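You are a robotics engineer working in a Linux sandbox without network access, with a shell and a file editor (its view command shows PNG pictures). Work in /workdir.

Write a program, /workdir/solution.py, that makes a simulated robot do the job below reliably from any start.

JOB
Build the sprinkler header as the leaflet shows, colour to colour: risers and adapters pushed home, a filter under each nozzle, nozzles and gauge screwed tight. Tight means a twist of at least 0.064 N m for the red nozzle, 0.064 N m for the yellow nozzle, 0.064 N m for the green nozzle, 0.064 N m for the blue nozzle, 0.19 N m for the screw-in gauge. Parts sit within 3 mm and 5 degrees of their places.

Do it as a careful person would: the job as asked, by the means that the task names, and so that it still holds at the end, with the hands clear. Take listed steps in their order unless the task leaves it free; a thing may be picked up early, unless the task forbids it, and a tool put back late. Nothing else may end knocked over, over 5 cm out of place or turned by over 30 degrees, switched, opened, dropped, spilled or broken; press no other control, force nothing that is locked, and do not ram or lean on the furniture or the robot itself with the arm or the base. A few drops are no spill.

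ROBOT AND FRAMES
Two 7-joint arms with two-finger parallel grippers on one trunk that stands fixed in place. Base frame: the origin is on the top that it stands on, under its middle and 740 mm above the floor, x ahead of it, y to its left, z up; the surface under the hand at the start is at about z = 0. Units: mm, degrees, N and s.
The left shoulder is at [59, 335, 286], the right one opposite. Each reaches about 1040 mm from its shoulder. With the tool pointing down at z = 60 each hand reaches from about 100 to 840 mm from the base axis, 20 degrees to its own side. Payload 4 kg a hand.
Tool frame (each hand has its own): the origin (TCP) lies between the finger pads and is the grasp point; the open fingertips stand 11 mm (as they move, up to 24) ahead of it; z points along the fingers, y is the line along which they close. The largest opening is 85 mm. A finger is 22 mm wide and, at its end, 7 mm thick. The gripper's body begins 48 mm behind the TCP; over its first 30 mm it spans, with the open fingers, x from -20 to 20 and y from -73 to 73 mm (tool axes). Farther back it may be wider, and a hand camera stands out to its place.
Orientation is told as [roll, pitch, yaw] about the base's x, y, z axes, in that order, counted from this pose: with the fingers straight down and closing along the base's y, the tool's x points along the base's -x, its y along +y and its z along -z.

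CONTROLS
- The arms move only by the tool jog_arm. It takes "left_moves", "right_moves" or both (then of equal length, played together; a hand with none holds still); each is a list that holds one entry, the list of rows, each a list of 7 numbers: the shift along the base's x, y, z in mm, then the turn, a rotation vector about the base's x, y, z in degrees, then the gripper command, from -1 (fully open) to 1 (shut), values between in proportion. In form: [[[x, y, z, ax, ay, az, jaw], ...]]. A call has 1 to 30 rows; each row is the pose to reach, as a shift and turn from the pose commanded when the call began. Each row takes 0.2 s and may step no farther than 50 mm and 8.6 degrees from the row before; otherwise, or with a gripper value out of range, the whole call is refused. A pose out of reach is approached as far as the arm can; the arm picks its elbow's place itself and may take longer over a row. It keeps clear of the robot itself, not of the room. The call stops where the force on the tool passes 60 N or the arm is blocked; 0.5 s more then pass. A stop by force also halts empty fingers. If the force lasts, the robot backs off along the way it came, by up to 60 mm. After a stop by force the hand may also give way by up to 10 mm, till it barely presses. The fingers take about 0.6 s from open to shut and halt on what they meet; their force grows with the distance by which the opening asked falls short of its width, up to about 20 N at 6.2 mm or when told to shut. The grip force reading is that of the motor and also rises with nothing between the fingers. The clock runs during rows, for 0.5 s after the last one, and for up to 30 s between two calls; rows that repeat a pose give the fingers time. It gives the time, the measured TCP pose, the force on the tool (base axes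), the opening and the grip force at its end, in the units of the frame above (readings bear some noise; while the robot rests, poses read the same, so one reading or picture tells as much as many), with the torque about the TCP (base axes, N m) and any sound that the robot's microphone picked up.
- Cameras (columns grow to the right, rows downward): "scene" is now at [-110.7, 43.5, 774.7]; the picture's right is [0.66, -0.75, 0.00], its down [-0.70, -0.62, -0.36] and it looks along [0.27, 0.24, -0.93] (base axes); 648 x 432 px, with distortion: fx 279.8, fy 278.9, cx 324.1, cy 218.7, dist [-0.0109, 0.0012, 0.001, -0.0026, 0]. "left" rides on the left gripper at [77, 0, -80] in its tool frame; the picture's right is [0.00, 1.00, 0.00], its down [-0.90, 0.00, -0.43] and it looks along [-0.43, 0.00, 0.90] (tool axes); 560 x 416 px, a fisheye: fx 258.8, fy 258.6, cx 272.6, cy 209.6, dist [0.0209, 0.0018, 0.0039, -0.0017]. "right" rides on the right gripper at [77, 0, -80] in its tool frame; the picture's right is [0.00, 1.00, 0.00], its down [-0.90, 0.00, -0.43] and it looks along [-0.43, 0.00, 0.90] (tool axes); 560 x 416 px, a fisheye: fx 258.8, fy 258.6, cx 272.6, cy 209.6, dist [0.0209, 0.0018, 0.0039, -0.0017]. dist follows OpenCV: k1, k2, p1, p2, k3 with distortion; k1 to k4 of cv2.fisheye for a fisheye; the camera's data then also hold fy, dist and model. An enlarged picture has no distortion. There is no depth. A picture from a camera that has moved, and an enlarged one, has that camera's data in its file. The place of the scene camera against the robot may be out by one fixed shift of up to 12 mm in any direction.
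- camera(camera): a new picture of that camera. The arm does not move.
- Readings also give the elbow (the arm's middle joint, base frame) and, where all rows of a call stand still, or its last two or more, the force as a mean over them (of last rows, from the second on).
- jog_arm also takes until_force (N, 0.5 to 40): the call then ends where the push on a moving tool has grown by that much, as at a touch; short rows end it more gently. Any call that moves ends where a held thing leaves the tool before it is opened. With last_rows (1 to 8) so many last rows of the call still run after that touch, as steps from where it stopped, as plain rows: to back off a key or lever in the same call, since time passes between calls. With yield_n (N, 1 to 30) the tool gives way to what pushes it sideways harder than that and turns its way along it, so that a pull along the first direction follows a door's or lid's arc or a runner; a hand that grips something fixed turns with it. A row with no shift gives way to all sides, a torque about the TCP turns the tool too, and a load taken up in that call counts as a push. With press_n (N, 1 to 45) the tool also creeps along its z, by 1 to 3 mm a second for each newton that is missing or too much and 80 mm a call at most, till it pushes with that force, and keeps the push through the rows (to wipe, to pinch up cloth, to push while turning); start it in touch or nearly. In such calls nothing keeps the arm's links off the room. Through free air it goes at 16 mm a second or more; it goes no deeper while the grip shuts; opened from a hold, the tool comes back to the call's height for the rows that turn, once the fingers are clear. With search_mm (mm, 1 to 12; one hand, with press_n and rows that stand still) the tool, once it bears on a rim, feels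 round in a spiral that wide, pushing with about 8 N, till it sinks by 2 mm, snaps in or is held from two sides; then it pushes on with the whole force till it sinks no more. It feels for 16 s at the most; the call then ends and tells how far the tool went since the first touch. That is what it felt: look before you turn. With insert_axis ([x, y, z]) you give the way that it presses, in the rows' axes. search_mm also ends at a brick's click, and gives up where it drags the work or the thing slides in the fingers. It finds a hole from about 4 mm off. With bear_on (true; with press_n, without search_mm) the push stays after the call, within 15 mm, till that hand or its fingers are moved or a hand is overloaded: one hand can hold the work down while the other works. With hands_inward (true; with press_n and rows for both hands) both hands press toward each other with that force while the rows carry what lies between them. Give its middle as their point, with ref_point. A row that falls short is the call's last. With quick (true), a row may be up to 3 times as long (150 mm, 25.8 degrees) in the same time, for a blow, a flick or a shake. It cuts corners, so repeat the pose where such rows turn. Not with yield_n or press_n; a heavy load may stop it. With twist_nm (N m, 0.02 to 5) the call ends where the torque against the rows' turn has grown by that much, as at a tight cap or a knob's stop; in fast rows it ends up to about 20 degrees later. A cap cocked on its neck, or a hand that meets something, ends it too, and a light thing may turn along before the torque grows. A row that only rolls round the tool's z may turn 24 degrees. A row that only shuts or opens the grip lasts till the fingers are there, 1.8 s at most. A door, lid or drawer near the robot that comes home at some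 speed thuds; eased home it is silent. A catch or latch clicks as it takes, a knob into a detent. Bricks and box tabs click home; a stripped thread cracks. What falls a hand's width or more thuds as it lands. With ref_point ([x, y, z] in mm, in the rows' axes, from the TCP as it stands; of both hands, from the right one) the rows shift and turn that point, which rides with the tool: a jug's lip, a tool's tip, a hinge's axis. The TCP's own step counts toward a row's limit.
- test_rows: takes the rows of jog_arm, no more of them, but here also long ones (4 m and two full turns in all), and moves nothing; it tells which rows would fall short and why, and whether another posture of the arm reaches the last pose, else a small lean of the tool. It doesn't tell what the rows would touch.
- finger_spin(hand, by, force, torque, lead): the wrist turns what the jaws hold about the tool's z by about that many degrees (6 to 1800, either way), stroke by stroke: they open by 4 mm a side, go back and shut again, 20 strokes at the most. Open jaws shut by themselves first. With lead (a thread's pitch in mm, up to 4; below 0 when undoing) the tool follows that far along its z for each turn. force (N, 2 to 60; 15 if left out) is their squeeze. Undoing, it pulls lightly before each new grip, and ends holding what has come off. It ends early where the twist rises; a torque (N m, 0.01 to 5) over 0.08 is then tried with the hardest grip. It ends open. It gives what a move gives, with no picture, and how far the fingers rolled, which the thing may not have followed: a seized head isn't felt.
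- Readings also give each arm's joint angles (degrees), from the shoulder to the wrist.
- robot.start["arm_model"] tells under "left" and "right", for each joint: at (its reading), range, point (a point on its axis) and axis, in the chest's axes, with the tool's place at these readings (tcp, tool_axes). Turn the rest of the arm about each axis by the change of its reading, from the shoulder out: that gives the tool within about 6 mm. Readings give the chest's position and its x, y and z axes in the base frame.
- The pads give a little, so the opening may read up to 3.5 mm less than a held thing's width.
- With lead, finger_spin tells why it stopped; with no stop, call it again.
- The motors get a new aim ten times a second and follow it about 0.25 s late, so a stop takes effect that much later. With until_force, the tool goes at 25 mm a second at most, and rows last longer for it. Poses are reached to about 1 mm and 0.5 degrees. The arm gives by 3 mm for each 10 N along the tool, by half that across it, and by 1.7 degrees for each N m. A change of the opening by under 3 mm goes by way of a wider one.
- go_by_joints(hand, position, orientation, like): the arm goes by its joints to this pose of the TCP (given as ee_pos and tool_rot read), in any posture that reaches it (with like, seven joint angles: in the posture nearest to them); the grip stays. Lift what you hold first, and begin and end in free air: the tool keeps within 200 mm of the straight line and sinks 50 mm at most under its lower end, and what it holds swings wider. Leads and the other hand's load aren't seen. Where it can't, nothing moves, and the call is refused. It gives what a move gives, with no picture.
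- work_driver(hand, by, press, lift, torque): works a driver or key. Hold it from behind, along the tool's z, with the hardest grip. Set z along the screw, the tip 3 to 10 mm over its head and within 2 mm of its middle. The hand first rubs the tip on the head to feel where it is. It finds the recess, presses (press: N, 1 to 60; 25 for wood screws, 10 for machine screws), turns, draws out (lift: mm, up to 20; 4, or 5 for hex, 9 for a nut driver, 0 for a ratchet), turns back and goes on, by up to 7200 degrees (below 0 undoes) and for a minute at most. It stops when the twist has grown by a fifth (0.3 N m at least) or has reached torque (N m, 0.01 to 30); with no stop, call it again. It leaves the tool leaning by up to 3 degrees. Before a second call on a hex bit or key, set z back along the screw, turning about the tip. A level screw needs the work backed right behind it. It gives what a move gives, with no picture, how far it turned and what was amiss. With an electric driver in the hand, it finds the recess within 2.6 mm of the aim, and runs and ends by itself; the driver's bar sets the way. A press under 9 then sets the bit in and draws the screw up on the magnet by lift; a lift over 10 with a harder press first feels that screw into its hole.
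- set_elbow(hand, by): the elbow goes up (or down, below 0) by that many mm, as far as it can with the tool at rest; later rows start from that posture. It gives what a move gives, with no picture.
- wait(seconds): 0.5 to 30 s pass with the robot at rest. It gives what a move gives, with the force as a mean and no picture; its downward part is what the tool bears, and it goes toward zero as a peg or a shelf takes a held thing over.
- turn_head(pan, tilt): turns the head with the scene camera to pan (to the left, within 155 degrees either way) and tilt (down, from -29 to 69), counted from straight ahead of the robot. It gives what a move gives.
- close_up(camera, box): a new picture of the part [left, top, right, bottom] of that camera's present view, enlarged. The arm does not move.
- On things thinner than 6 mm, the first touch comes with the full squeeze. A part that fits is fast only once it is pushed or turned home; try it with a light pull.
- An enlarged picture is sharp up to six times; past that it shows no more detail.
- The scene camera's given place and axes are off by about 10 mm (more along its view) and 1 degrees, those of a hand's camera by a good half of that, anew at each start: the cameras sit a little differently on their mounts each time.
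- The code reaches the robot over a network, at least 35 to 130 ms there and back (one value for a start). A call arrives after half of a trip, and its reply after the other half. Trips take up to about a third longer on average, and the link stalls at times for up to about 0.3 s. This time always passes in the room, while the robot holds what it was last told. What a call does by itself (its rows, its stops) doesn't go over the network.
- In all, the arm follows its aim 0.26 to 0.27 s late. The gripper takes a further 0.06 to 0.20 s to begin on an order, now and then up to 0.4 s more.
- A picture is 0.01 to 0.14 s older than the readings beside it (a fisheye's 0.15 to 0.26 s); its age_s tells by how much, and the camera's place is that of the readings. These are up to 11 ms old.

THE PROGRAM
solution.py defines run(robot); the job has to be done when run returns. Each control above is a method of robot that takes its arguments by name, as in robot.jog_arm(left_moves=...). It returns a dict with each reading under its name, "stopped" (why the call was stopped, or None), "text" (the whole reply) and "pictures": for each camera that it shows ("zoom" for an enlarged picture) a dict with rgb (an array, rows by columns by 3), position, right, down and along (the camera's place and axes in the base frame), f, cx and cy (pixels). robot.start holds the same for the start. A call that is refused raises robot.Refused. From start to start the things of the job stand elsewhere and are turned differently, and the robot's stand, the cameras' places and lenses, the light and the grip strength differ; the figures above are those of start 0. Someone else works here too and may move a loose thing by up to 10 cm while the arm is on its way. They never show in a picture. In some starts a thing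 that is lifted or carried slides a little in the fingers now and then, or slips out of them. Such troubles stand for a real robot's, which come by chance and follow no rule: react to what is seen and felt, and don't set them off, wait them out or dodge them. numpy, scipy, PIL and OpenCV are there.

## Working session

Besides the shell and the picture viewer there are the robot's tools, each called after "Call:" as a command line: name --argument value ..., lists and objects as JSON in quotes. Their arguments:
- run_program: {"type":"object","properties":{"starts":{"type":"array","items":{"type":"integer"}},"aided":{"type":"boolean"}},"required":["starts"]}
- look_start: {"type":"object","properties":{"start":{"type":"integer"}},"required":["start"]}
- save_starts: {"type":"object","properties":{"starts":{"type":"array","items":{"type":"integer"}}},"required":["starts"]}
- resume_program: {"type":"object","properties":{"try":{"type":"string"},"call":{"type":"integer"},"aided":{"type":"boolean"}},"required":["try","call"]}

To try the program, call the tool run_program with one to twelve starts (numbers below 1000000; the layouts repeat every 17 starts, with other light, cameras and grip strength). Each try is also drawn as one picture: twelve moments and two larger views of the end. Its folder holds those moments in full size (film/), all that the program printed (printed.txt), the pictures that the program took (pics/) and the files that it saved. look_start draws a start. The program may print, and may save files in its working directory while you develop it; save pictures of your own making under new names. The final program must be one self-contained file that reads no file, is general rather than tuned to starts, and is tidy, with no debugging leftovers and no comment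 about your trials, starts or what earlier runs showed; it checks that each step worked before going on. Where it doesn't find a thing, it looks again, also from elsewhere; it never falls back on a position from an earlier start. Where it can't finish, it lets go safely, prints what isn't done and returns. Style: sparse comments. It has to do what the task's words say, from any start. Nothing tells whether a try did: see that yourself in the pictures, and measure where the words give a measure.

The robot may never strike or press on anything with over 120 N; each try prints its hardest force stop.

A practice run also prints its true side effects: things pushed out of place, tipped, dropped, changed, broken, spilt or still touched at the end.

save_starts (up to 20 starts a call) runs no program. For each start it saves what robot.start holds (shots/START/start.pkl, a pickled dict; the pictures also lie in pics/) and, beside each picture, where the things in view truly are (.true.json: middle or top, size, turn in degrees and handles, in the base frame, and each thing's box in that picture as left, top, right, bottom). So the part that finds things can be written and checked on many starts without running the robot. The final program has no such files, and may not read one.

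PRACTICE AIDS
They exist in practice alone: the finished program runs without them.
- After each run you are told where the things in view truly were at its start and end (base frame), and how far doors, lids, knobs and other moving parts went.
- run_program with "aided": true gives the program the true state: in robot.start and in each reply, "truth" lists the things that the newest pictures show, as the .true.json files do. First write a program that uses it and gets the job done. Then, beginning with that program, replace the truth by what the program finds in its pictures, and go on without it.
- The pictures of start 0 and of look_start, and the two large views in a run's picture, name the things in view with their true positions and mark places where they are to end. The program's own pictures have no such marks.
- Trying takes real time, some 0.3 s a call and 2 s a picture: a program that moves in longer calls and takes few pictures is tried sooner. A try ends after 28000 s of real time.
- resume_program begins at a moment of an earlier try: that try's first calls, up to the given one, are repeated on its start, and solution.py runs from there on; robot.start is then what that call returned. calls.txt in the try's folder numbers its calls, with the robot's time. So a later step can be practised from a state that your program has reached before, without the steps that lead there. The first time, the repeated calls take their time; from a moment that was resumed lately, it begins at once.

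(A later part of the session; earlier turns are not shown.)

Call:
run_program --starts '[0,1,2,5,8,9,10,11,12,13,14,16]' --aided true

```text
start 0: the program ran to its end; ended at 1876 s after 551 calls; force stops 0; side effects: none; picture: runs/022_start0/film.png
truly, at the start (base frame, mm): filter screen middle [118.0, -56.0, 27.0], turned -98.0 degrees; filter screen middle [112.0, -101.0, 27.0], turned -98.0 degrees; filter screen middle [163.0, -62.0, 27.0], turned -98.0 degrees; filter screen middle [157.0, -107.0, 27.0], turned -98.0 degrees; red-collared riser middle [162.0, 523.0, 43.0], turned -59.0 degrees; red spray adapter middle [345.0, 270.0, 24.0], turned -81.0 degrees; red nozzle middle [101.0, 202.0, 13.0], turned -114.0 degrees; yellow-collared riser middle [183.0, 605.0, 52.0], turned -59.0 degrees; yellow spray adapter middle [213.0, 248.0, 24.0], turned -95.0 degrees; yellow nozzle middle [261.0, 277.0, 13.0], turned -97.0 degrees; green-collared riser middle [132.0, 575.0, 61.0], turned -59.0 degrees; green spray adapter middle [262.0, 383.0, 24.0], turned -115.0 degrees; green nozzle middle [332.0, 56.0, 13.0], turned -66.0 degrees; blue-collared riser middle [214.0, 554.0, 70.0], turned -59.0 degrees; blue spray adapter middle [161.0, 248.0, 24.0], turned -123.0 degrees; blue nozzle middle [226.0, 149.0, 13.0], turned -92.0 degrees
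truly, at the end (base frame, mm): filter screen middle [300.0, 89.0, 194.0], turned -98.0 degrees; red-collared riser middle [300.0, 300.0, 81.0], turned -49.0 degrees; red spray adapter middle [300.0, 300.0, 122.0], turned -91.0 degrees; red nozzle middle [85.0, 189.0, 12.0], turned -80.0 degrees; yellow-collared riser middle [300.0, 230.0, 89.0], turned -155.0 degrees; yellow spray adapter middle [301.0, 230.0, 140.0], turned -100.0 degrees; yellow nozzle middle [211.0, 330.0, 13.0], turned -82.0 degrees; green-collared riser middle [300.0, 160.0, 98.0], turned -150.0 degrees; green nozzle middle [332.0, 56.0, 13.0], turned -66.0 degrees; blue-collared riser middle [300.0, 90.0, 107.0], turned -114.0 degrees; blue nozzle middle [226.0, 149.0, 13.0], turned -92.0 degrees; screw-in gauge middle [300.0, 370.0, 75.0], turned 84.0 degrees; filter block middle [166.0, -86.0, 17.0], turned -97.0 degrees; riser block middle [173.0, 564.0, 13.0], turned -59.0 degrees; header leaflet middle [552.0, 288.0, 141.0], turned -78.0 degrees
Setback: the green adapter is not where it was.
Setback: the green adapter is not where it was.
Setback: the green adapter is not where it was.
Setback: no room to put the red nozzle down.
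Setback: no room to put the red nozzle down.
Setback: no room to put the red nozzle down.
Setback: no room to put the red nozzle down.
Setback: no room to put the red nozzle down.
Setback: no room to put the red nozzle down.
Setback: no room to put the red nozzle down.
Setback: no room to put the red nozzle down.
Setback: the right arm stopped on its way (out of reach).
Setback: the right arm cannot go there (it found no way there; nothing moved).
Setback: the red nozzle has slipped out.
Not done: red nozzle, yellow nozzle, green nozzle, blue nozzle

start 1: the program ran to its end; ended at 3693 s after 645 calls; force stops 0; side effects: none; picture: runs/022_start1/film.png
truly, at the start (base frame, mm): filter screen middle [230.0, -262.0, 27.0], turned -62.0 degrees; filter screen middle [251.0, -303.0, 27.0], turned -62.0 degrees; filter screen middle [270.0, -240.0, 27.0], turned -62.0 degrees; filter screen middle [292.0, -281.0, 27.0], turned -62.0 degrees; red-collared riser middle [295.0, 337.0, 43.0], turned -100.0 degrees; red spray adapter middle [58.0, 154.0, 24.0], turned -69.0 degrees; red nozzle middle [126.0, -57.0, 13.0], turned -52.0 degrees; yellow-collared riser middle [364.0, 386.0, 52.0], turned -100.0 degrees; yellow spray adapter middle [210.0, 2.0, 24.0], turned -71.0 degrees; yellow nozzle middle [195.0, 169.0, 13.0], turned -96.0 degrees; green-collared riser middle [305.0, 396.0, 61.0], turned -100.0 degrees; green spray adapter middle [150.0, 216.0, 24.0], turned -112.0 degrees; green nozzle middle [188.0, -88.0, 13.0], turned -93.0 degrees; blue-collared riser middle [354.0, 327.0, 70.0], turned -100.0 degrees; blue spray adapter middle [91.0, 100.0, 24.0], turned -99.0 degrees; blue nozzle middle [100.0, 25.0, 13.0], turned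 -66.0 degrees
truly, at the end (base frame, mm): filter screen middle [250.0, 9.0, 176.0], turned -86.0 degrees; filter screen middle [249.0, -59.0, 194.0], turned -5.0 degrees; filter screen middle [251.0, 80.0, 158.0], turned -61.0 degrees; red-collared riser middle [250.0, 150.0, 80.0], turned -170.0 degrees; red spray adapter middle [250.0, 150.0, 128.0], turned 135.0 degrees; red nozzle middle [250.0, 150.0, 156.0], turned 110.0 degrees; yellow-collared riser middle [250.0, 80.0, 89.0], turned -120.0 degrees; yellow spray adapter middle [251.0, 80.0, 140.0], turned -66.0 degrees; yellow nozzle middle [195.0, 169.0, 13.0], turned -96.0 degrees; green-collared riser middle [250.0, 10.0, 98.0], turned -99.0 degrees; green spray adapter middle [250.0, 9.0, 158.0], turned -106.0 degrees; green nozzle middle [188.0, -88.0, 13.0], turned -93.0 degrees; blue-collared riser middle [250.0, -60.0, 107.0], turned -109.0 degrees; blue spray adapter middle [249.0, -59.0, 176.0], turned -157.0 degrees; blue nozzle middle [100.0, 25.0, 13.0], turned -66.0 degrees; screw-in gauge middle [250.0, 220.0, 75.0], turned 99.0 degrees
Setback: the yellow adapter is not where it was.
Setback: the yellow adapter is not where it was.
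Setback: the red nozzle is not home.
Setback: the red nozzle is not home.
Setback: the red nozzle is not home.
Setback: the red nozzle is not home.
Setback: the red nozzle is not home.
Setback: the red nozzle is not home.
Setback: the red nozzle is not home.
Setback: the red nozzle is not home.
Not done: red nozzle, yellow nozzle, green nozzle, blue nozzle

start 2: the program ran to its end; ended at 1309 s after 550 calls; force stops 0; side effects: none; picture: runs/022_start2/film.png
truly, at the start (base frame, mm): filter screen middle [189.0, -240.0, 27.0], turned -57.0 degrees; filter screen middle [214.0, -278.0, 27.0], turned -57.0 degrees; filter screen middle [227.0, -215.0, 27.0], turned -57.0 degrees; filter screen middle [252.0, -253.0, 27.0], turned -57.0 degrees; red-collared riser middle [211.0, 356.0, 43.0], turned -66.0 degrees; red spray adapter middle [93.0, 205.0, 24.0], turned -94.0 degrees; red nozzle middle [189.0, -60.0, 13.0], turned -90.0 degrees; yellow-collared riser middle [241.0, 435.0, 52.0], turned -66.0 degrees; yellow spray adapter middle [147.0, 116.0, 24.0], turned -120.0 degrees; yellow nozzle middle [291.0, 137.0, 13.0], turned -114.0 degrees; green-collared riser middle [186.0, 411.0, 61.0], turned -66.0 degrees; green spray adapter middle [294.0, 235.0, 24.0], turned -93.0 degrees; green nozzle middle [93.0, -72.0, 13.0], turned -65.0 degrees; blue-collared riser middle [266.0, 380.0, 70.0], turned -66.0 degrees; blue spray adapter middle [205.0, 102.0, 24.0], turned -81.0 degrees; blue nozzle middle [134.0, 41.0, 13.0], turned -104.0 degrees
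truly, at the end (base frame, mm): filter screen middle [250.0, -60.0, 194.0], turned -17.0 degrees; filter screen middle [250.0, 10.0, 176.0], turned -74.0 degrees; filter screen middle [249.0, 80.0, 158.0], turned -78.0 degrees; red-collared riser middle [250.0, 150.0, 81.0], turned -33.0 degrees; red spray adapter middle [250.0, 150.0, 124.0], turned -136.0 degrees; red nozzle middle [251.0, 150.0, 151.0], turned 164.0 degrees; yellow-collared riser middle [250.0, 80.0, 89.0], turned -91.0 degrees; yellow spray adapter middle [250.0, 80.0, 140.0], turned -120.0 degrees; yellow nozzle middle [142.0, 69.0, 12.0], turned -148.0 degrees; green-collared riser middle [250.0, 10.0, 98.0], turned -51.0 degrees; green spray adapter middle [250.0, 10.0, 158.0], turned -57.0 degrees; green nozzle middle [93.0, -72.0, 13.0], turned -65.0 degrees; blue-collared riser middle [250.0, -60.0, 107.0], turned -154.0 degrees; blue spray adapter middle [250.0, -60.0, 176.0], turned -120.0 degrees; blue nozzle middle [134.0, 41.0, 13.0], turned -104.0 degrees; screw-in gauge middle [250.0, 220.0, 75.0], turned 97.0 degrees
Setback: the right arm stopped on its way (stopped in row 5 (right hand): the held thing left the tool; the commanded pose is now the measured one).
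Setback: the yellow nozzle cannot be reached.
Setback: the yellow nozzle cannot be reached.
Setback: the yellow nozzle cannot be reached.
Setback: the yellow nozzle cannot be reached.
Setback: the yellow nozzle cannot be reached.
Setback: the yellow nozzle cannot be reached.
Setback: the yellow nozzle cannot be reached.
Not done: yellow nozzle, green nozzle, blue nozzle

start 5: the program did not end by itself; ended at 173 s after 93 calls; force stops 0; side effects: none; picture: runs/022_start5/film.png
truly, at the start (base frame, mm): filter screen middle [305.0, 96.0, 27.0], turned -115.0 degrees; filter screen middle [286.0, 54.0, 27.0], turned -115.0 degrees; filter screen middle [347.0, 77.0, 27.0], turned -115.0 degrees; filter screen middle [328.0, 35.0, 27.0], turned -115.0 degrees; red-collared riser middle [161.0, 649.0, 43.0], turned -102.0 degrees; red spray adapter middle [331.0, 370.0, 24.0], turned -123.0 degrees; red nozzle middle [261.0, 189.0, 13.0], turned -66.0 degrees; yellow-collared riser middle [232.0, 695.0, 52.0], turned -102.0 degrees; yellow spray adapter middle [270.0, 318.0, 24.0], turned -89.0 degrees; yellow nozzle middle [183.0, 374.0, 13.0], turned -112.0 degrees; green-collared riser middle [173.0, 707.0, 61.0], turned -102.0 degrees; green spray adapter middle [89.0, 426.0, 24.0], turned -65.0 degrees; green nozzle middle [147.0, 182.0, 13.0], turned -103.0 degrees; blue-collared riser middle [219.0, 636.0, 70.0], turned -102.0 degrees; blue spray adapter middle [232.0, 412.0, 24.0], turned -65.0 degrees; blue nozzle middle [344.0, 172.0, 13.0], turned -72.0 degrees
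truly, at the end (base frame, mm): filter screen middle [305.0, 96.0, 27.0], turned -115.0 degrees; filter screen middle [286.0, 54.0, 27.0], turned -115.0 degrees; filter screen middle [347.0, 77.0, 27.0], turned -115.0 degrees; filter screen middle [328.0, 35.0, 27.0], turned -115.0 degrees; red-collared riser middle [161.0, 649.0, 43.0], turned -102.0 degrees; red spray adapter middle [331.0, 370.0, 24.0], turned -123.0 degrees; red nozzle middle [261.0, 189.0, 13.0], turned -66.0 degrees; yellow-collared riser middle [232.0, 695.0, 52.0], turned -102.0 degrees; yellow spray adapter middle [270.0, 318.0, 24.0], turned -89.0 degrees; yellow nozzle middle [183.0, 374.0, 13.0], turned -112.0 degrees; green-collared riser middle [173.0, 707.0, 61.0], turned -102.0 degrees; green spray adapter middle [89.0, 426.0, 24.0], turned -65.0 degrees; green nozzle middle [147.0, 182.0, 13.0], turned -103.0 degrees; blue-collared riser middle [219.0, 636.0, 70.0], turned -102.0 degrees; blue spray adapter middle [232.0, 412.0, 24.0], turned -65.0 degrees; blue nozzle middle [344.0, 172.0, 13.0], turned -72.0 degrees
Setback: the yellow adapter is not where it was.

start 8: the program ran to its end; ended at 1089 s after 474 calls; force stops 0; side effects: none; picture: runs/022_start8/film.png
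truly, at the start (base frame, mm): filter screen middle [247.0, -198.0, 27.0], turned -103.0 degrees; filter screen middle [237.0, -243.0, 27.0], turned -103.0 degrees; filter screen middle [292.0, -209.0, 27.0], turned -103.0 degrees; filter screen middle [282.0, -254.0, 27.0], turned -103.0 degrees; red spray adapter middle [111.0, 114.0, 24.0], turned -51.0 degrees; red nozzle middle [191.0, -52.0, 13.0], turned -72.0 degrees; yellow-collared riser middle [227.0, 462.0, 52.0], turned -99.0 degrees; yellow spray adapter middle [214.0, 124.0, 24.0], turned -83.0 degrees; yellow nozzle middle [165.0, 48.0, 13.0], turned -112.0 degrees; green spray adapter middle [215.0, 300.0, 24.0], turned -97.0 degrees; green nozzle middle [41.0, -94.0, 13.0], turned -71.0 degrees; blue-collared riser middle [217.0, 402.0, 70.0], turned -99.0 degrees; blue spray adapter middle [217.0, 214.0, 24.0], turned -102.0 degrees; blue nozzle middle [290.0, 21.0, 13.0], turned -52.0 degrees; screw-in gauge middle [339.0, -244.0, 42.0], turned -103.0 degrees; header leaflet middle [533.0, 87.0, 141.0], turned -85.0 degrees
truly, at the end (base frame, mm): filter screen middle [247.0, -198.0, 27.0], turned -103.0 degrees; filter screen middle [237.0, -243.0, 27.0], turned -103.0 degrees; filter screen middle [292.0, -209.0, 27.0], turned -103.0 degrees; filter screen middle [282.0, -254.0, 27.0], turned -103.0 degrees; red-collared riser middle [250.0, 150.0, 80.0], turned -69.0 degrees; red spray adapter middle [250.0, 151.0, 122.0], turned -51.0 degrees; red nozzle middle [191.0, -52.0, 13.0], turned -72.0 degrees; yellow-collared riser middle [250.0, 80.0, 89.0], turned -94.0 degrees; yellow spray adapter middle [250.0, 80.0, 140.0], turned -84.0 degrees; yellow nozzle middle [165.0, 48.0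, 13.0], turned -112.0 degrees; green-collared riser middle [250.0, 10.0, 98.0], turned -104.0 degrees; green spray adapter middle [251.0, 9.0, 158.0], turned -132.0 degrees; green nozzle middle [41.0, -94.0, 13.0], turned -71.0 degrees; blue-collared riser middle [251.0, -61.0, 107.0], turned -109.0 degrees; blue spray adapter middle [217.0, 214.0, 24.0], turned -102.0 degrees; blue nozzle middle [290.0, 21.0, 13.0], turned -52.0 degrees
Setback: the blue adapter is not where it was.
Setback: the blue adapter is not where it was.
Setback: the blue adapter is not where it was.
Setback: the blue adapter is not where it was.
Setback: the blue adapter is not where it was.
Setback: the blue adapter is not where it was.
Setback: the blue adapter is not where it was.
Setback: the blue adapter is not where it was.
Not done: blue adapter, red filter, yellow filter, green filter, blue filter, red nozzle, yellow nozzle, green nozzle, blue nozzle

start 9: the program ran to its end; ended at 2574 s after 651 calls; force stops 0; side effects: none; picture: runs/022_start9/film.png
truly, at the start (base frame, mm): filter screen middle [246.0, -229.0, 27.0], turned -102.0 degrees; filter screen middle [236.0, -274.0, 27.0], turned -102.0 degrees; filter screen middle [290.0, -239.0, 27.0], turned -102.0 degrees; filter screen middle [281.0, -284.0, 27.0], turned -102.0 degrees; red-collared riser middle [177.0, 430.0, 43.0], turned -121.0 degrees; red spray adapter middle [81.0, 169.0, 24.0], turned -71.0 degrees; red nozzle middle [284.0, 19.0, 13.0], turned -86.0 degrees; yellow-collared riser middle [259.0, 451.0, 52.0], turned -121.0 degrees; yellow spray adapter middle [285.0, 88.0, 24.0], turned -74.0 degrees; yellow nozzle middle [130.0, 106.0, 13.0], turned -67.0 degrees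; green-collared riser middle [208.0, 481.0, 61.0], turned -121.0 degrees; green spray adapter middle [170.0, 263.0, 24.0], turned -107.0 degrees; green nozzle middle [266.0, -150.0, 13.0], turned -108.0 degrees; blue-collared riser middle [228.0, 399.0, 70.0], turned -121.0 degrees; blue spray adapter middle [190.0, 156.0, 24.0], turned -73.0 degrees; blue nozzle middle [170.0, -42.0, 13.0], turned -69.0 degrees
truly, at the end (base frame, mm): red-collared riser middle [250.0, 150.0, 81.0], turned -132.0 degrees; red spray adapter middle [250.0, 150.0, 124.0], turned 146.0 degrees; red nozzle middle [250.0, 150.0, 151.0], turned 167.0 degrees; yellow-collared riser middle [251.0, 80.0, 90.0], turned 79.0 degrees; yellow spray adapter middle [251.0, 79.0, 140.0], turned -107.0 degrees; yellow nozzle middle [251.0, 79.0, 168.0], turned 155.0 degrees; green-collared riser middle [251.0, 10.0, 99.0], turned -143.0 degrees; green spray adapter middle [251.0, 11.0, 159.0], turned 167.0 degrees; green nozzle middle [252.0, 12.0, 187.0], turned 26.0 degrees; blue-collared riser middle [251.0, -60.0, 108.0], turned -120.0 degrees; blue spray adapter middle [252.0, -60.0, 176.0], turned 43.0 degrees; blue nozzle middle [251.0, -61.0, 204.0], turned 34.0 degrees; screw-in gauge middle [250.0, 220.0, 75.0], turned 4.0 degrees; valve bonnet middle [310.0, -580.0, 80.0], turned -90.0 degrees; locking ring middle [310.0, -580.0, 57.0], turned -90.0 degrees; valve leaflet middle [538.0, -580.0, 133.0], turned -90.0 degrees
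Setback: the blue adapter is not where it was.
Setback: the blue adapter is not where it was.
Setback: the blue adapter is not where it was.
The header is built.

start 10: the simulator could not run this start; take another

start 11: the program ran to its end; ended at 2492 s after 648 calls; force stops 0; side effects: none; picture: runs/022_start11/film.png
truly, at the start (base frame, mm): filter screen middle [202.0, -213.0, 27.0], turned -97.0 degrees; filter screen middle [196.0, -258.0, 27.0], turned -97.0 degrees; filter screen middle [248.0, -218.0, 27.0], turned -97.0 degrees; filter screen middle [242.0, -264.0, 27.0], turned -97.0 degrees; red-collared riser middle [233.0, 337.0, 43.0], turned -86.0 degrees; red spray adapter middle [207.0, 263.0, 24.0], turned -93.0 degrees; red nozzle middle [108.0, -40.0, 13.0], turned -69.0 degrees; yellow-collared riser middle [288.0, 401.0, 52.0], turned -86.0 degrees; yellow spray adapter middle [296.0, 222.0, 24.0], turned -98.0 degrees; yellow nozzle middle [112.0, 41.0, 13.0], turned -110.0 degrees; green-collared riser middle [228.0, 397.0, 61.0], turned -86.0 degrees; green spray adapter middle [49.0, 158.0, 24.0], turned -91.0 degrees; green nozzle middle [62.0, -65.0, 13.0], turned -93.0 degrees; blue-collared riser middle [293.0, 341.0, 70.0], turned -86.0 degrees; blue spray adapter middle [128.0, 138.0, 24.0], turned -61.0 degrees; blue nozzle middle [192.0, 117.0, 13.0], turned -84.0 degrees
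truly, at the end (base frame, mm): red-collared riser middle [250.0, 150.0, 81.0], turned -42.0 degrees; red spray adapter middle [251.0, 150.0, 124.0], turned 40.0 degrees; red nozzle middle [250.0, 150.0, 151.0], turned -62.0 degrees; yellow-collared riser middle [250.0, 80.0, 90.0], turned -152.0 degrees; yellow spray adapter middle [251.0, 81.0, 141.0], turned -105.0 degrees; yellow nozzle middle [251.0, 81.0, 168.0], turned 113.0 degrees; green-collared riser middle [251.0, 11.0, 99.0], turned -94.0 degrees; green spray adapter middle [251.0, 11.0, 159.0], turned 52.0 degrees; green nozzle middle [251.0, 11.0, 187.0], turned 38.0 degrees; blue-collared riser middle [250.0, -60.0, 107.0], turned 154.0 degrees; blue spray adapter middle [250.0, -60.0, 176.0], turned -80.0 degrees; blue nozzle middle [250.0, -60.0, 203.0], turned 127.0 degrees; screw-in gauge middle [250.0, 220.0, 75.0], turned -48.0 degrees; valve bonnet middle [310.0, -580.0, 80.0], turned -90.0 degrees; locking ring middle [310.0, -580.0, 57.0], turned -90.0 degrees; valve leaflet middle [538.0, -580.0, 133.0], turned -90.0 degrees
The header is built.

start 12: the program ran to its end; ended at 1635 s after 461 calls; force stops 0; side effects: sh body green is still touched; picture: runs/022_start12/film.png
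truly, at the start (base frame, mm): filter screen middle [110.0, -27.0, 27.0], turned -87.0 degrees; filter screen middle [112.0, -73.0, 27.0], turned -87.0 degrees; filter screen middle [156.0, -25.0, 27.0], turned -87.0 degrees; filter screen middle [158.0, -71.0, 27.0], turned -87.0 degrees; red-collared riser middle [95.0, 570.0, 43.0], turned -99.0 degrees; red spray adapter middle [158.0, 414.0, 24.0], turned -101.0 degrees; red nozzle middle [277.0, 149.0, 13.0], turned -124.0 degrees; yellow-collared riser middle [163.0, 620.0, 52.0], turned -99.0 degrees; yellow spray adapter middle [218.0, 324.0, 24.0], turned -123.0 degrees; yellow nozzle middle [214.0, 251.0, 13.0], turned -103.0 degrees; green-collared riser middle [104.0, 629.0, 61.0], turned -99.0 degrees; green spray adapter middle [278.0, 512.0, 24.0], turned -82.0 degrees; green nozzle middle [129.0, 80.0, 13.0], turned -127.0 degrees; blue-collared riser middle [154.0, 561.0, 70.0], turned -99.0 degrees; blue spray adapter middle [148.0, 347.0, 24.0], turned -113.0 degrees; blue nozzle middle [117.0, 212.0, 13.0], turned -121.0 degrees
truly, at the end (base frame, mm): filter screen middle [110.0, -27.0, 27.0], turned -87.0 degrees; filter screen middle [112.0, -73.0, 27.0], turned -87.0 degrees; filter screen middle [156.0, -25.0, 27.0], turned -87.0 degrees; filter screen middle [158.0, -70.0, 27.0], turned -87.0 degrees; red-collared riser middle [250.0, 350.0, 80.0], turned 152.0 degrees; red spray adapter middle [251.0, 349.0, 122.0], turned -86.0 degrees; red nozzle middle [182.0, 119.0, 13.0], turned -110.0 degrees; yellow-collared riser middle [250.0, 281.0, 89.0], turned -103.0 degrees; yellow spray adapter middle [249.0, 281.0, 140.0], turned 157.0 degrees; yellow nozzle middle [181.0, 61.0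, 13.0], turned -118.0 degrees; green-collared riser middle [250.0, 210.0, 98.0], turned 151.0 degrees; green spray adapter middle [305.0, 234.0, 39.0], turned 42.0 degrees; green nozzle middle [129.0, 80.0, 13.0], turned -127.0 degrees; blue-collared riser middle [251.0, 140.0, 107.0], turned 139.0 degrees; blue spray adapter middle [160.0, 260.0, 24.0], turned -97.0 degrees; blue nozzle middle [117.0, 212.0, 13.0], turned -121.0 degrees
Setback: the fingers missed the yellow adapter.
Setback: the left arm did not arrive (stopped (left hand): the held thing left the tool; the commanded pose is now the measured one).
Setback: no clear way for the right arm.
Setback: no room to put the green adapter down.
Setback: no room to put the green adapter down.
Setback: no room to put the green adapter down.
Setback: no room to put the green adapter down.
Setback: no room to put the green adapter down.
Setback: no room to put the green adapter down.
Setback: no room to put the green adapter down.
Setback: no room to put the green adapter down.
Setback: no room to put the green adapter down.
Not done: green adapter, blue adapter, red filter, yellow filter, green filter, blue filter, red nozzle, yellow nozzle, green nozzle, blue nozzle

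start 13: the program ran to its end; ended at 1191 s after 261 calls; force stops 0; side effects: none; picture: runs/022_start13/film.png
truly, at the start (base frame, mm): filter screen middle [230.0, -239.0, 27.0], turned -67.0 degrees; filter screen middle [248.0, -281.0, 27.0], turned -67.0 degrees; filter screen middle [272.0, -221.0, 27.0], turned -67.0 degrees; filter screen middle [290.0, -263.0, 27.0], turned -67.0 degrees; red-collared riser middle [258.0, 390.0, 43.0], turned -109.0 degrees; red spray adapter middle [214.0, 210.0, 24.0], turned -113.0 degrees; red nozzle middle [50.0, 63.0, 13.0], turned -88.0 degrees; yellow-collared riser middle [334.0, 428.0, 52.0], turned -109.0 degrees; yellow spray adapter middle [294.0, 173.0, 24.0], turned -114.0 degrees; yellow nozzle middle [205.0, 135.0, 13.0], turned -82.0 degrees; green-collared riser middle [277.0, 447.0, 61.0], turned -109.0 degrees; green spray adapter middle [53.0, 218.0, 24.0], turned -55.0 degrees; green nozzle middle [89.0, -29.0, 13.0], turned -84.0 degrees; blue-collared riser middle [315.0, 371.0, 70.0], turned -109.0 degrees; blue spray adapter middle [158.0, 173.0, 24.0], turned -111.0 degrees; blue nozzle middle [194.0, -55.0, 13.0], turned -128.0 degrees
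truly, at the end (base frame, mm): filter screen middle [229.0, -239.0, 27.0], turned -67.0 degrees; filter screen middle [248.0, -281.0, 27.0], turned -67.0 degrees; filter screen middle [272.0, -221.0, 27.0], turned -67.0 degrees; filter screen middle [290.0, -263.0, 27.0], turned -67.0 degrees; red-collared riser middle [250.0, 150.0, 80.0], turned -153.0 degrees; red spray adapter middle [214.0, 210.0, 24.0], turned -113.0 degrees; red nozzle middle [80.0, 101.0, 13.0], turned -104.0 degrees; yellow-collared riser middle [251.0, 79.0, 89.0], turned -151.0 degrees; yellow spray adapter middle [294.0, 173.0, 24.0], turned -114.0 degrees; yellow nozzle middle [205.0, 135.0, 13.0], turned -82.0 degrees; green-collared riser middle [252.0, 9.0, 99.0], turned -124.0 degrees; green spray adapter middle [53.0, 218.0, 24.0], turned -55.0 degrees; green nozzle middle [89.0, -29.0, 13.0], turned -84.0 degrees; blue-collared riser middle [355.0, -46.0, 13.0], turned -148.0 degrees; blue spray adapter middle [158.0, 173.0, 24.0], turned -111.0 degrees; blue nozzle middle [194.0, -55.0, 13.0], turned -128.0 degrees
Setback: the left arm did not arrive (stopped (left hand): the held thing left the tool; the commanded pose is now the measured one).
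Setback: the blue riser cannot be reached.
Setback: the blue riser cannot be reached.
Setback: the blue riser cannot be reached.
Setback: the blue riser cannot be reached.
Setback: the blue riser cannot be reached.
Setback: the blue riser cannot be reached.
Setback: the blue riser cannot be reached.
Not done: blue riser, red adapter, yellow adapter, green adapter, blue adapter, red filter, yellow filter, green filter, blue filter, red nozzle, yellow nozzle, green nozzle, blue nozzle

start 14: the program ran to its end; ended at 2301 s after 607 calls; force stops 0; side effects: none; picture: runs/022_start14/film.png
truly, at the start (base frame, mm): filter screen middle [296.0, -509.0, 27.0], turned -120.0 degrees; filter screen middle [273.0, -549.0, 27.0], turned -120.0 degrees; filter screen middle [336.0, -532.0, 27.0], turned -120.0 degrees; filter screen middle [313.0, -572.0, 27.0], turned -120.0 degrees; red-collared riser middle [72.0, 94.0, 43.0], turned -101.0 degrees; red spray adapter middle [219.0, -175.0, 24.0], turned -128.0 degrees; red nozzle middle [70.0, -251.0, 13.0], turned -101.0 degrees; yellow-collared riser middle [142.0, 142.0, 52.0], turned -101.0 degrees; yellow spray adapter middle [278.0, -254.0, 24.0], turned -97.0 degrees; yellow nozzle middle [143.0, -235.0, 13.0], turned -81.0 degrees; green-collared riser middle [83.0, 153.0, 61.0], turned -101.0 degrees; green spray adapter middle [90.0, -63.0, 24.0], turned -129.0 degrees; green nozzle middle [293.0, -318.0, 13.0], turned -111.0 degrees; blue-collared riser middle [131.0, 83.0, 70.0], turned -101.0 degrees; blue spray adapter middle [169.0, -94.0, 24.0], turned -92.0 degrees; blue nozzle middle [153.0, -192.0, 13.0], turned -84.0 degrees
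truly, at the end (base frame, mm): red-collared riser middle [250.0, -150.0, 80.0], turned -86.0 degrees; red spray adapter middle [250.0, -150.0, 122.0], turned -162.0 degrees; red nozzle middle [250.0, -150.0, 150.0], turned 86.0 degrees; yellow-collared riser middle [250.0, -219.0, 89.0], turned 163.0 degrees; yellow spray adapter middle [251.0, -219.0, 140.0], turned -168.0 degrees; yellow nozzle middle [251.0, -218.0, 167.0], turned 65.0 degrees; green-collared riser middle [250.0, -290.0, 98.0], turned -107.0 degrees; green spray adapter middle [250.0, -290.0, 158.0], turned -70.0 degrees; green nozzle middle [250.0, -290.0, 185.0], turned 54.0 degrees; blue-collared riser middle [250.0, -359.0, 108.0], turned -105.0 degrees; blue spray adapter middle [250.0, -359.0, 176.0], turned 151.0 degrees; blue nozzle middle [249.0, -359.0, 204.0], turned 62.0 degrees; screw-in gauge middle [250.0, -80.0, 75.0], turned 84.0 degrees; valve bonnet middle [310.0, -880.0, 80.0], turned -90.0 degrees; torn diaphragm middle [190.0, -730.0, 13.0], turned -90.0 degrees; locking ring middle [310.0, -880.0, 57.0], turned -90.0 degrees
Setback: the red adapter is not where it was.
Setback: the left arm stopped on its way (out of reach).
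The header is built.

start 16: the program ran to its end; ended at 2655 s after 698 calls; force stops 0; side effects: none; picture: runs/022_start16/film.png
truly, at the start (base frame, mm): filter screen middle [138.0, 67.0, 27.0], turned -87.0 degrees; filter screen middle [141.0, 21.0, 27.0], turned -87.0 degrees; filter screen middle [184.0, 70.0, 27.0], turned -87.0 degrees; filter screen middle [187.0, 24.0, 27.0], turned -87.0 degrees; red-collared riser middle [74.0, 678.0, 43.0], turned -99.0 degrees; red spray adapter middle [107.0, 542.0, 24.0], turned -109.0 degrees; red nozzle middle [292.0, 300.0, 13.0], turned -100.0 degrees; yellow-collared riser middle [142.0, 728.0, 52.0], turned -99.0 degrees; yellow spray adapter middle [182.0, 405.0, 24.0], turned -115.0 degrees; yellow nozzle middle [205.0, 350.0, 13.0], turned -98.0 degrees; green-collared riser middle [83.0, 738.0, 61.0], turned -99.0 degrees; green spray adapter middle [162.0, 535.0, 24.0], turned -115.0 degrees; green nozzle middle [208.0, 194.0, 13.0], turned -78.0 degrees; blue-collared riser middle [133.0, 669.0, 70.0], turned -99.0 degrees; blue spray adapter middle [154.0, 477.0, 24.0], turned -58.0 degrees; blue nozzle middle [208.0, 291.0, 13.0], turned -98.0 degrees
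truly, at the end (base frame, mm): filter screen middle [250.0, 240.0, 194.0], turned -82.0 degrees; red-collared riser middle [250.0, 450.0, 80.0], turned -104.0 degrees; red spray adapter middle [250.0, 451.0, 122.0], turned -156.0 degrees; red nozzle middle [251.0, 451.0, 149.0], turned -42.0 degrees; yellow-collared riser middle [250.0, 380.0, 89.0], turned -105.0 degrees; yellow spray adapter middle [250.0, 380.0, 140.0], turned -174.0 degrees; yellow nozzle middle [250.0, 380.0, 168.0], turned 31.0 degrees; green-collared riser middle [249.0, 309.0, 99.0], turned -106.0 degrees; green spray adapter middle [248.0, 307.0, 158.0], turned 123.0 degrees; green nozzle middle [248.0, 306.0, 186.0], turned 66.0 degrees; blue-collared riser middle [250.0, 240.0, 107.0], turned 161.0 degrees; blue spray adapter middle [250.0, 240.0, 176.0], turned -79.0 degrees; blue nozzle middle [224.0, 367.0, 12.0], turned 50.0 degrees; screw-in gauge middle [250.0, 520.0, 75.0], turned 43.0 degrees; valve bonnet middle [310.0, -280.0, 80.0], turned -90.0 degrees; riser block middle [108.0, 703.0, 13.0], turned -99.0 degrees
Setback: the right arm did not arrive (stopped (right hand): the held thing left the tool; the commanded pose is now the measured one).
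Setback: the blue nozzle cannot be reached.
Setback: the blue nozzle cannot be reached.
Setback: the blue nozzle cannot be reached.
Setback: the blue nozzle cannot be reached.
Setback: the blue nozzle cannot be reached.
Setback: the blue nozzle cannot be reached.
Setback: the blue nozzle cannot be reached.
Setback: the blue nozzle cannot be reached.
Not done: blue nozzle
```

```bash
cd /workdir; ls; ls runs | tail -20; wc -l dev/src/*.py
```

```text
__pycache__
dev
pics
runs
shots
solution.py
start0
019_start16
019_start2
020_start1
020_start2
021_start2
021_start3
021_start5
021_start8
022_start0
022_start1
022_start10
022_start11
022_start12
022_start13
022_start14
022_start16
022_start2
022_start5
022_start8
022_start9
   53 dev/src/00_head.py
  118 dev/src/10_camera.py
  223 dev/src/20_vision.py
  229 dev/src/25_parts.py
  229 dev/src/30_arm.py
  124 dev/src/40_plan.py
  128 dev/src/45_bench.py
  449 dev/src/50_job.py
 1553 total
```

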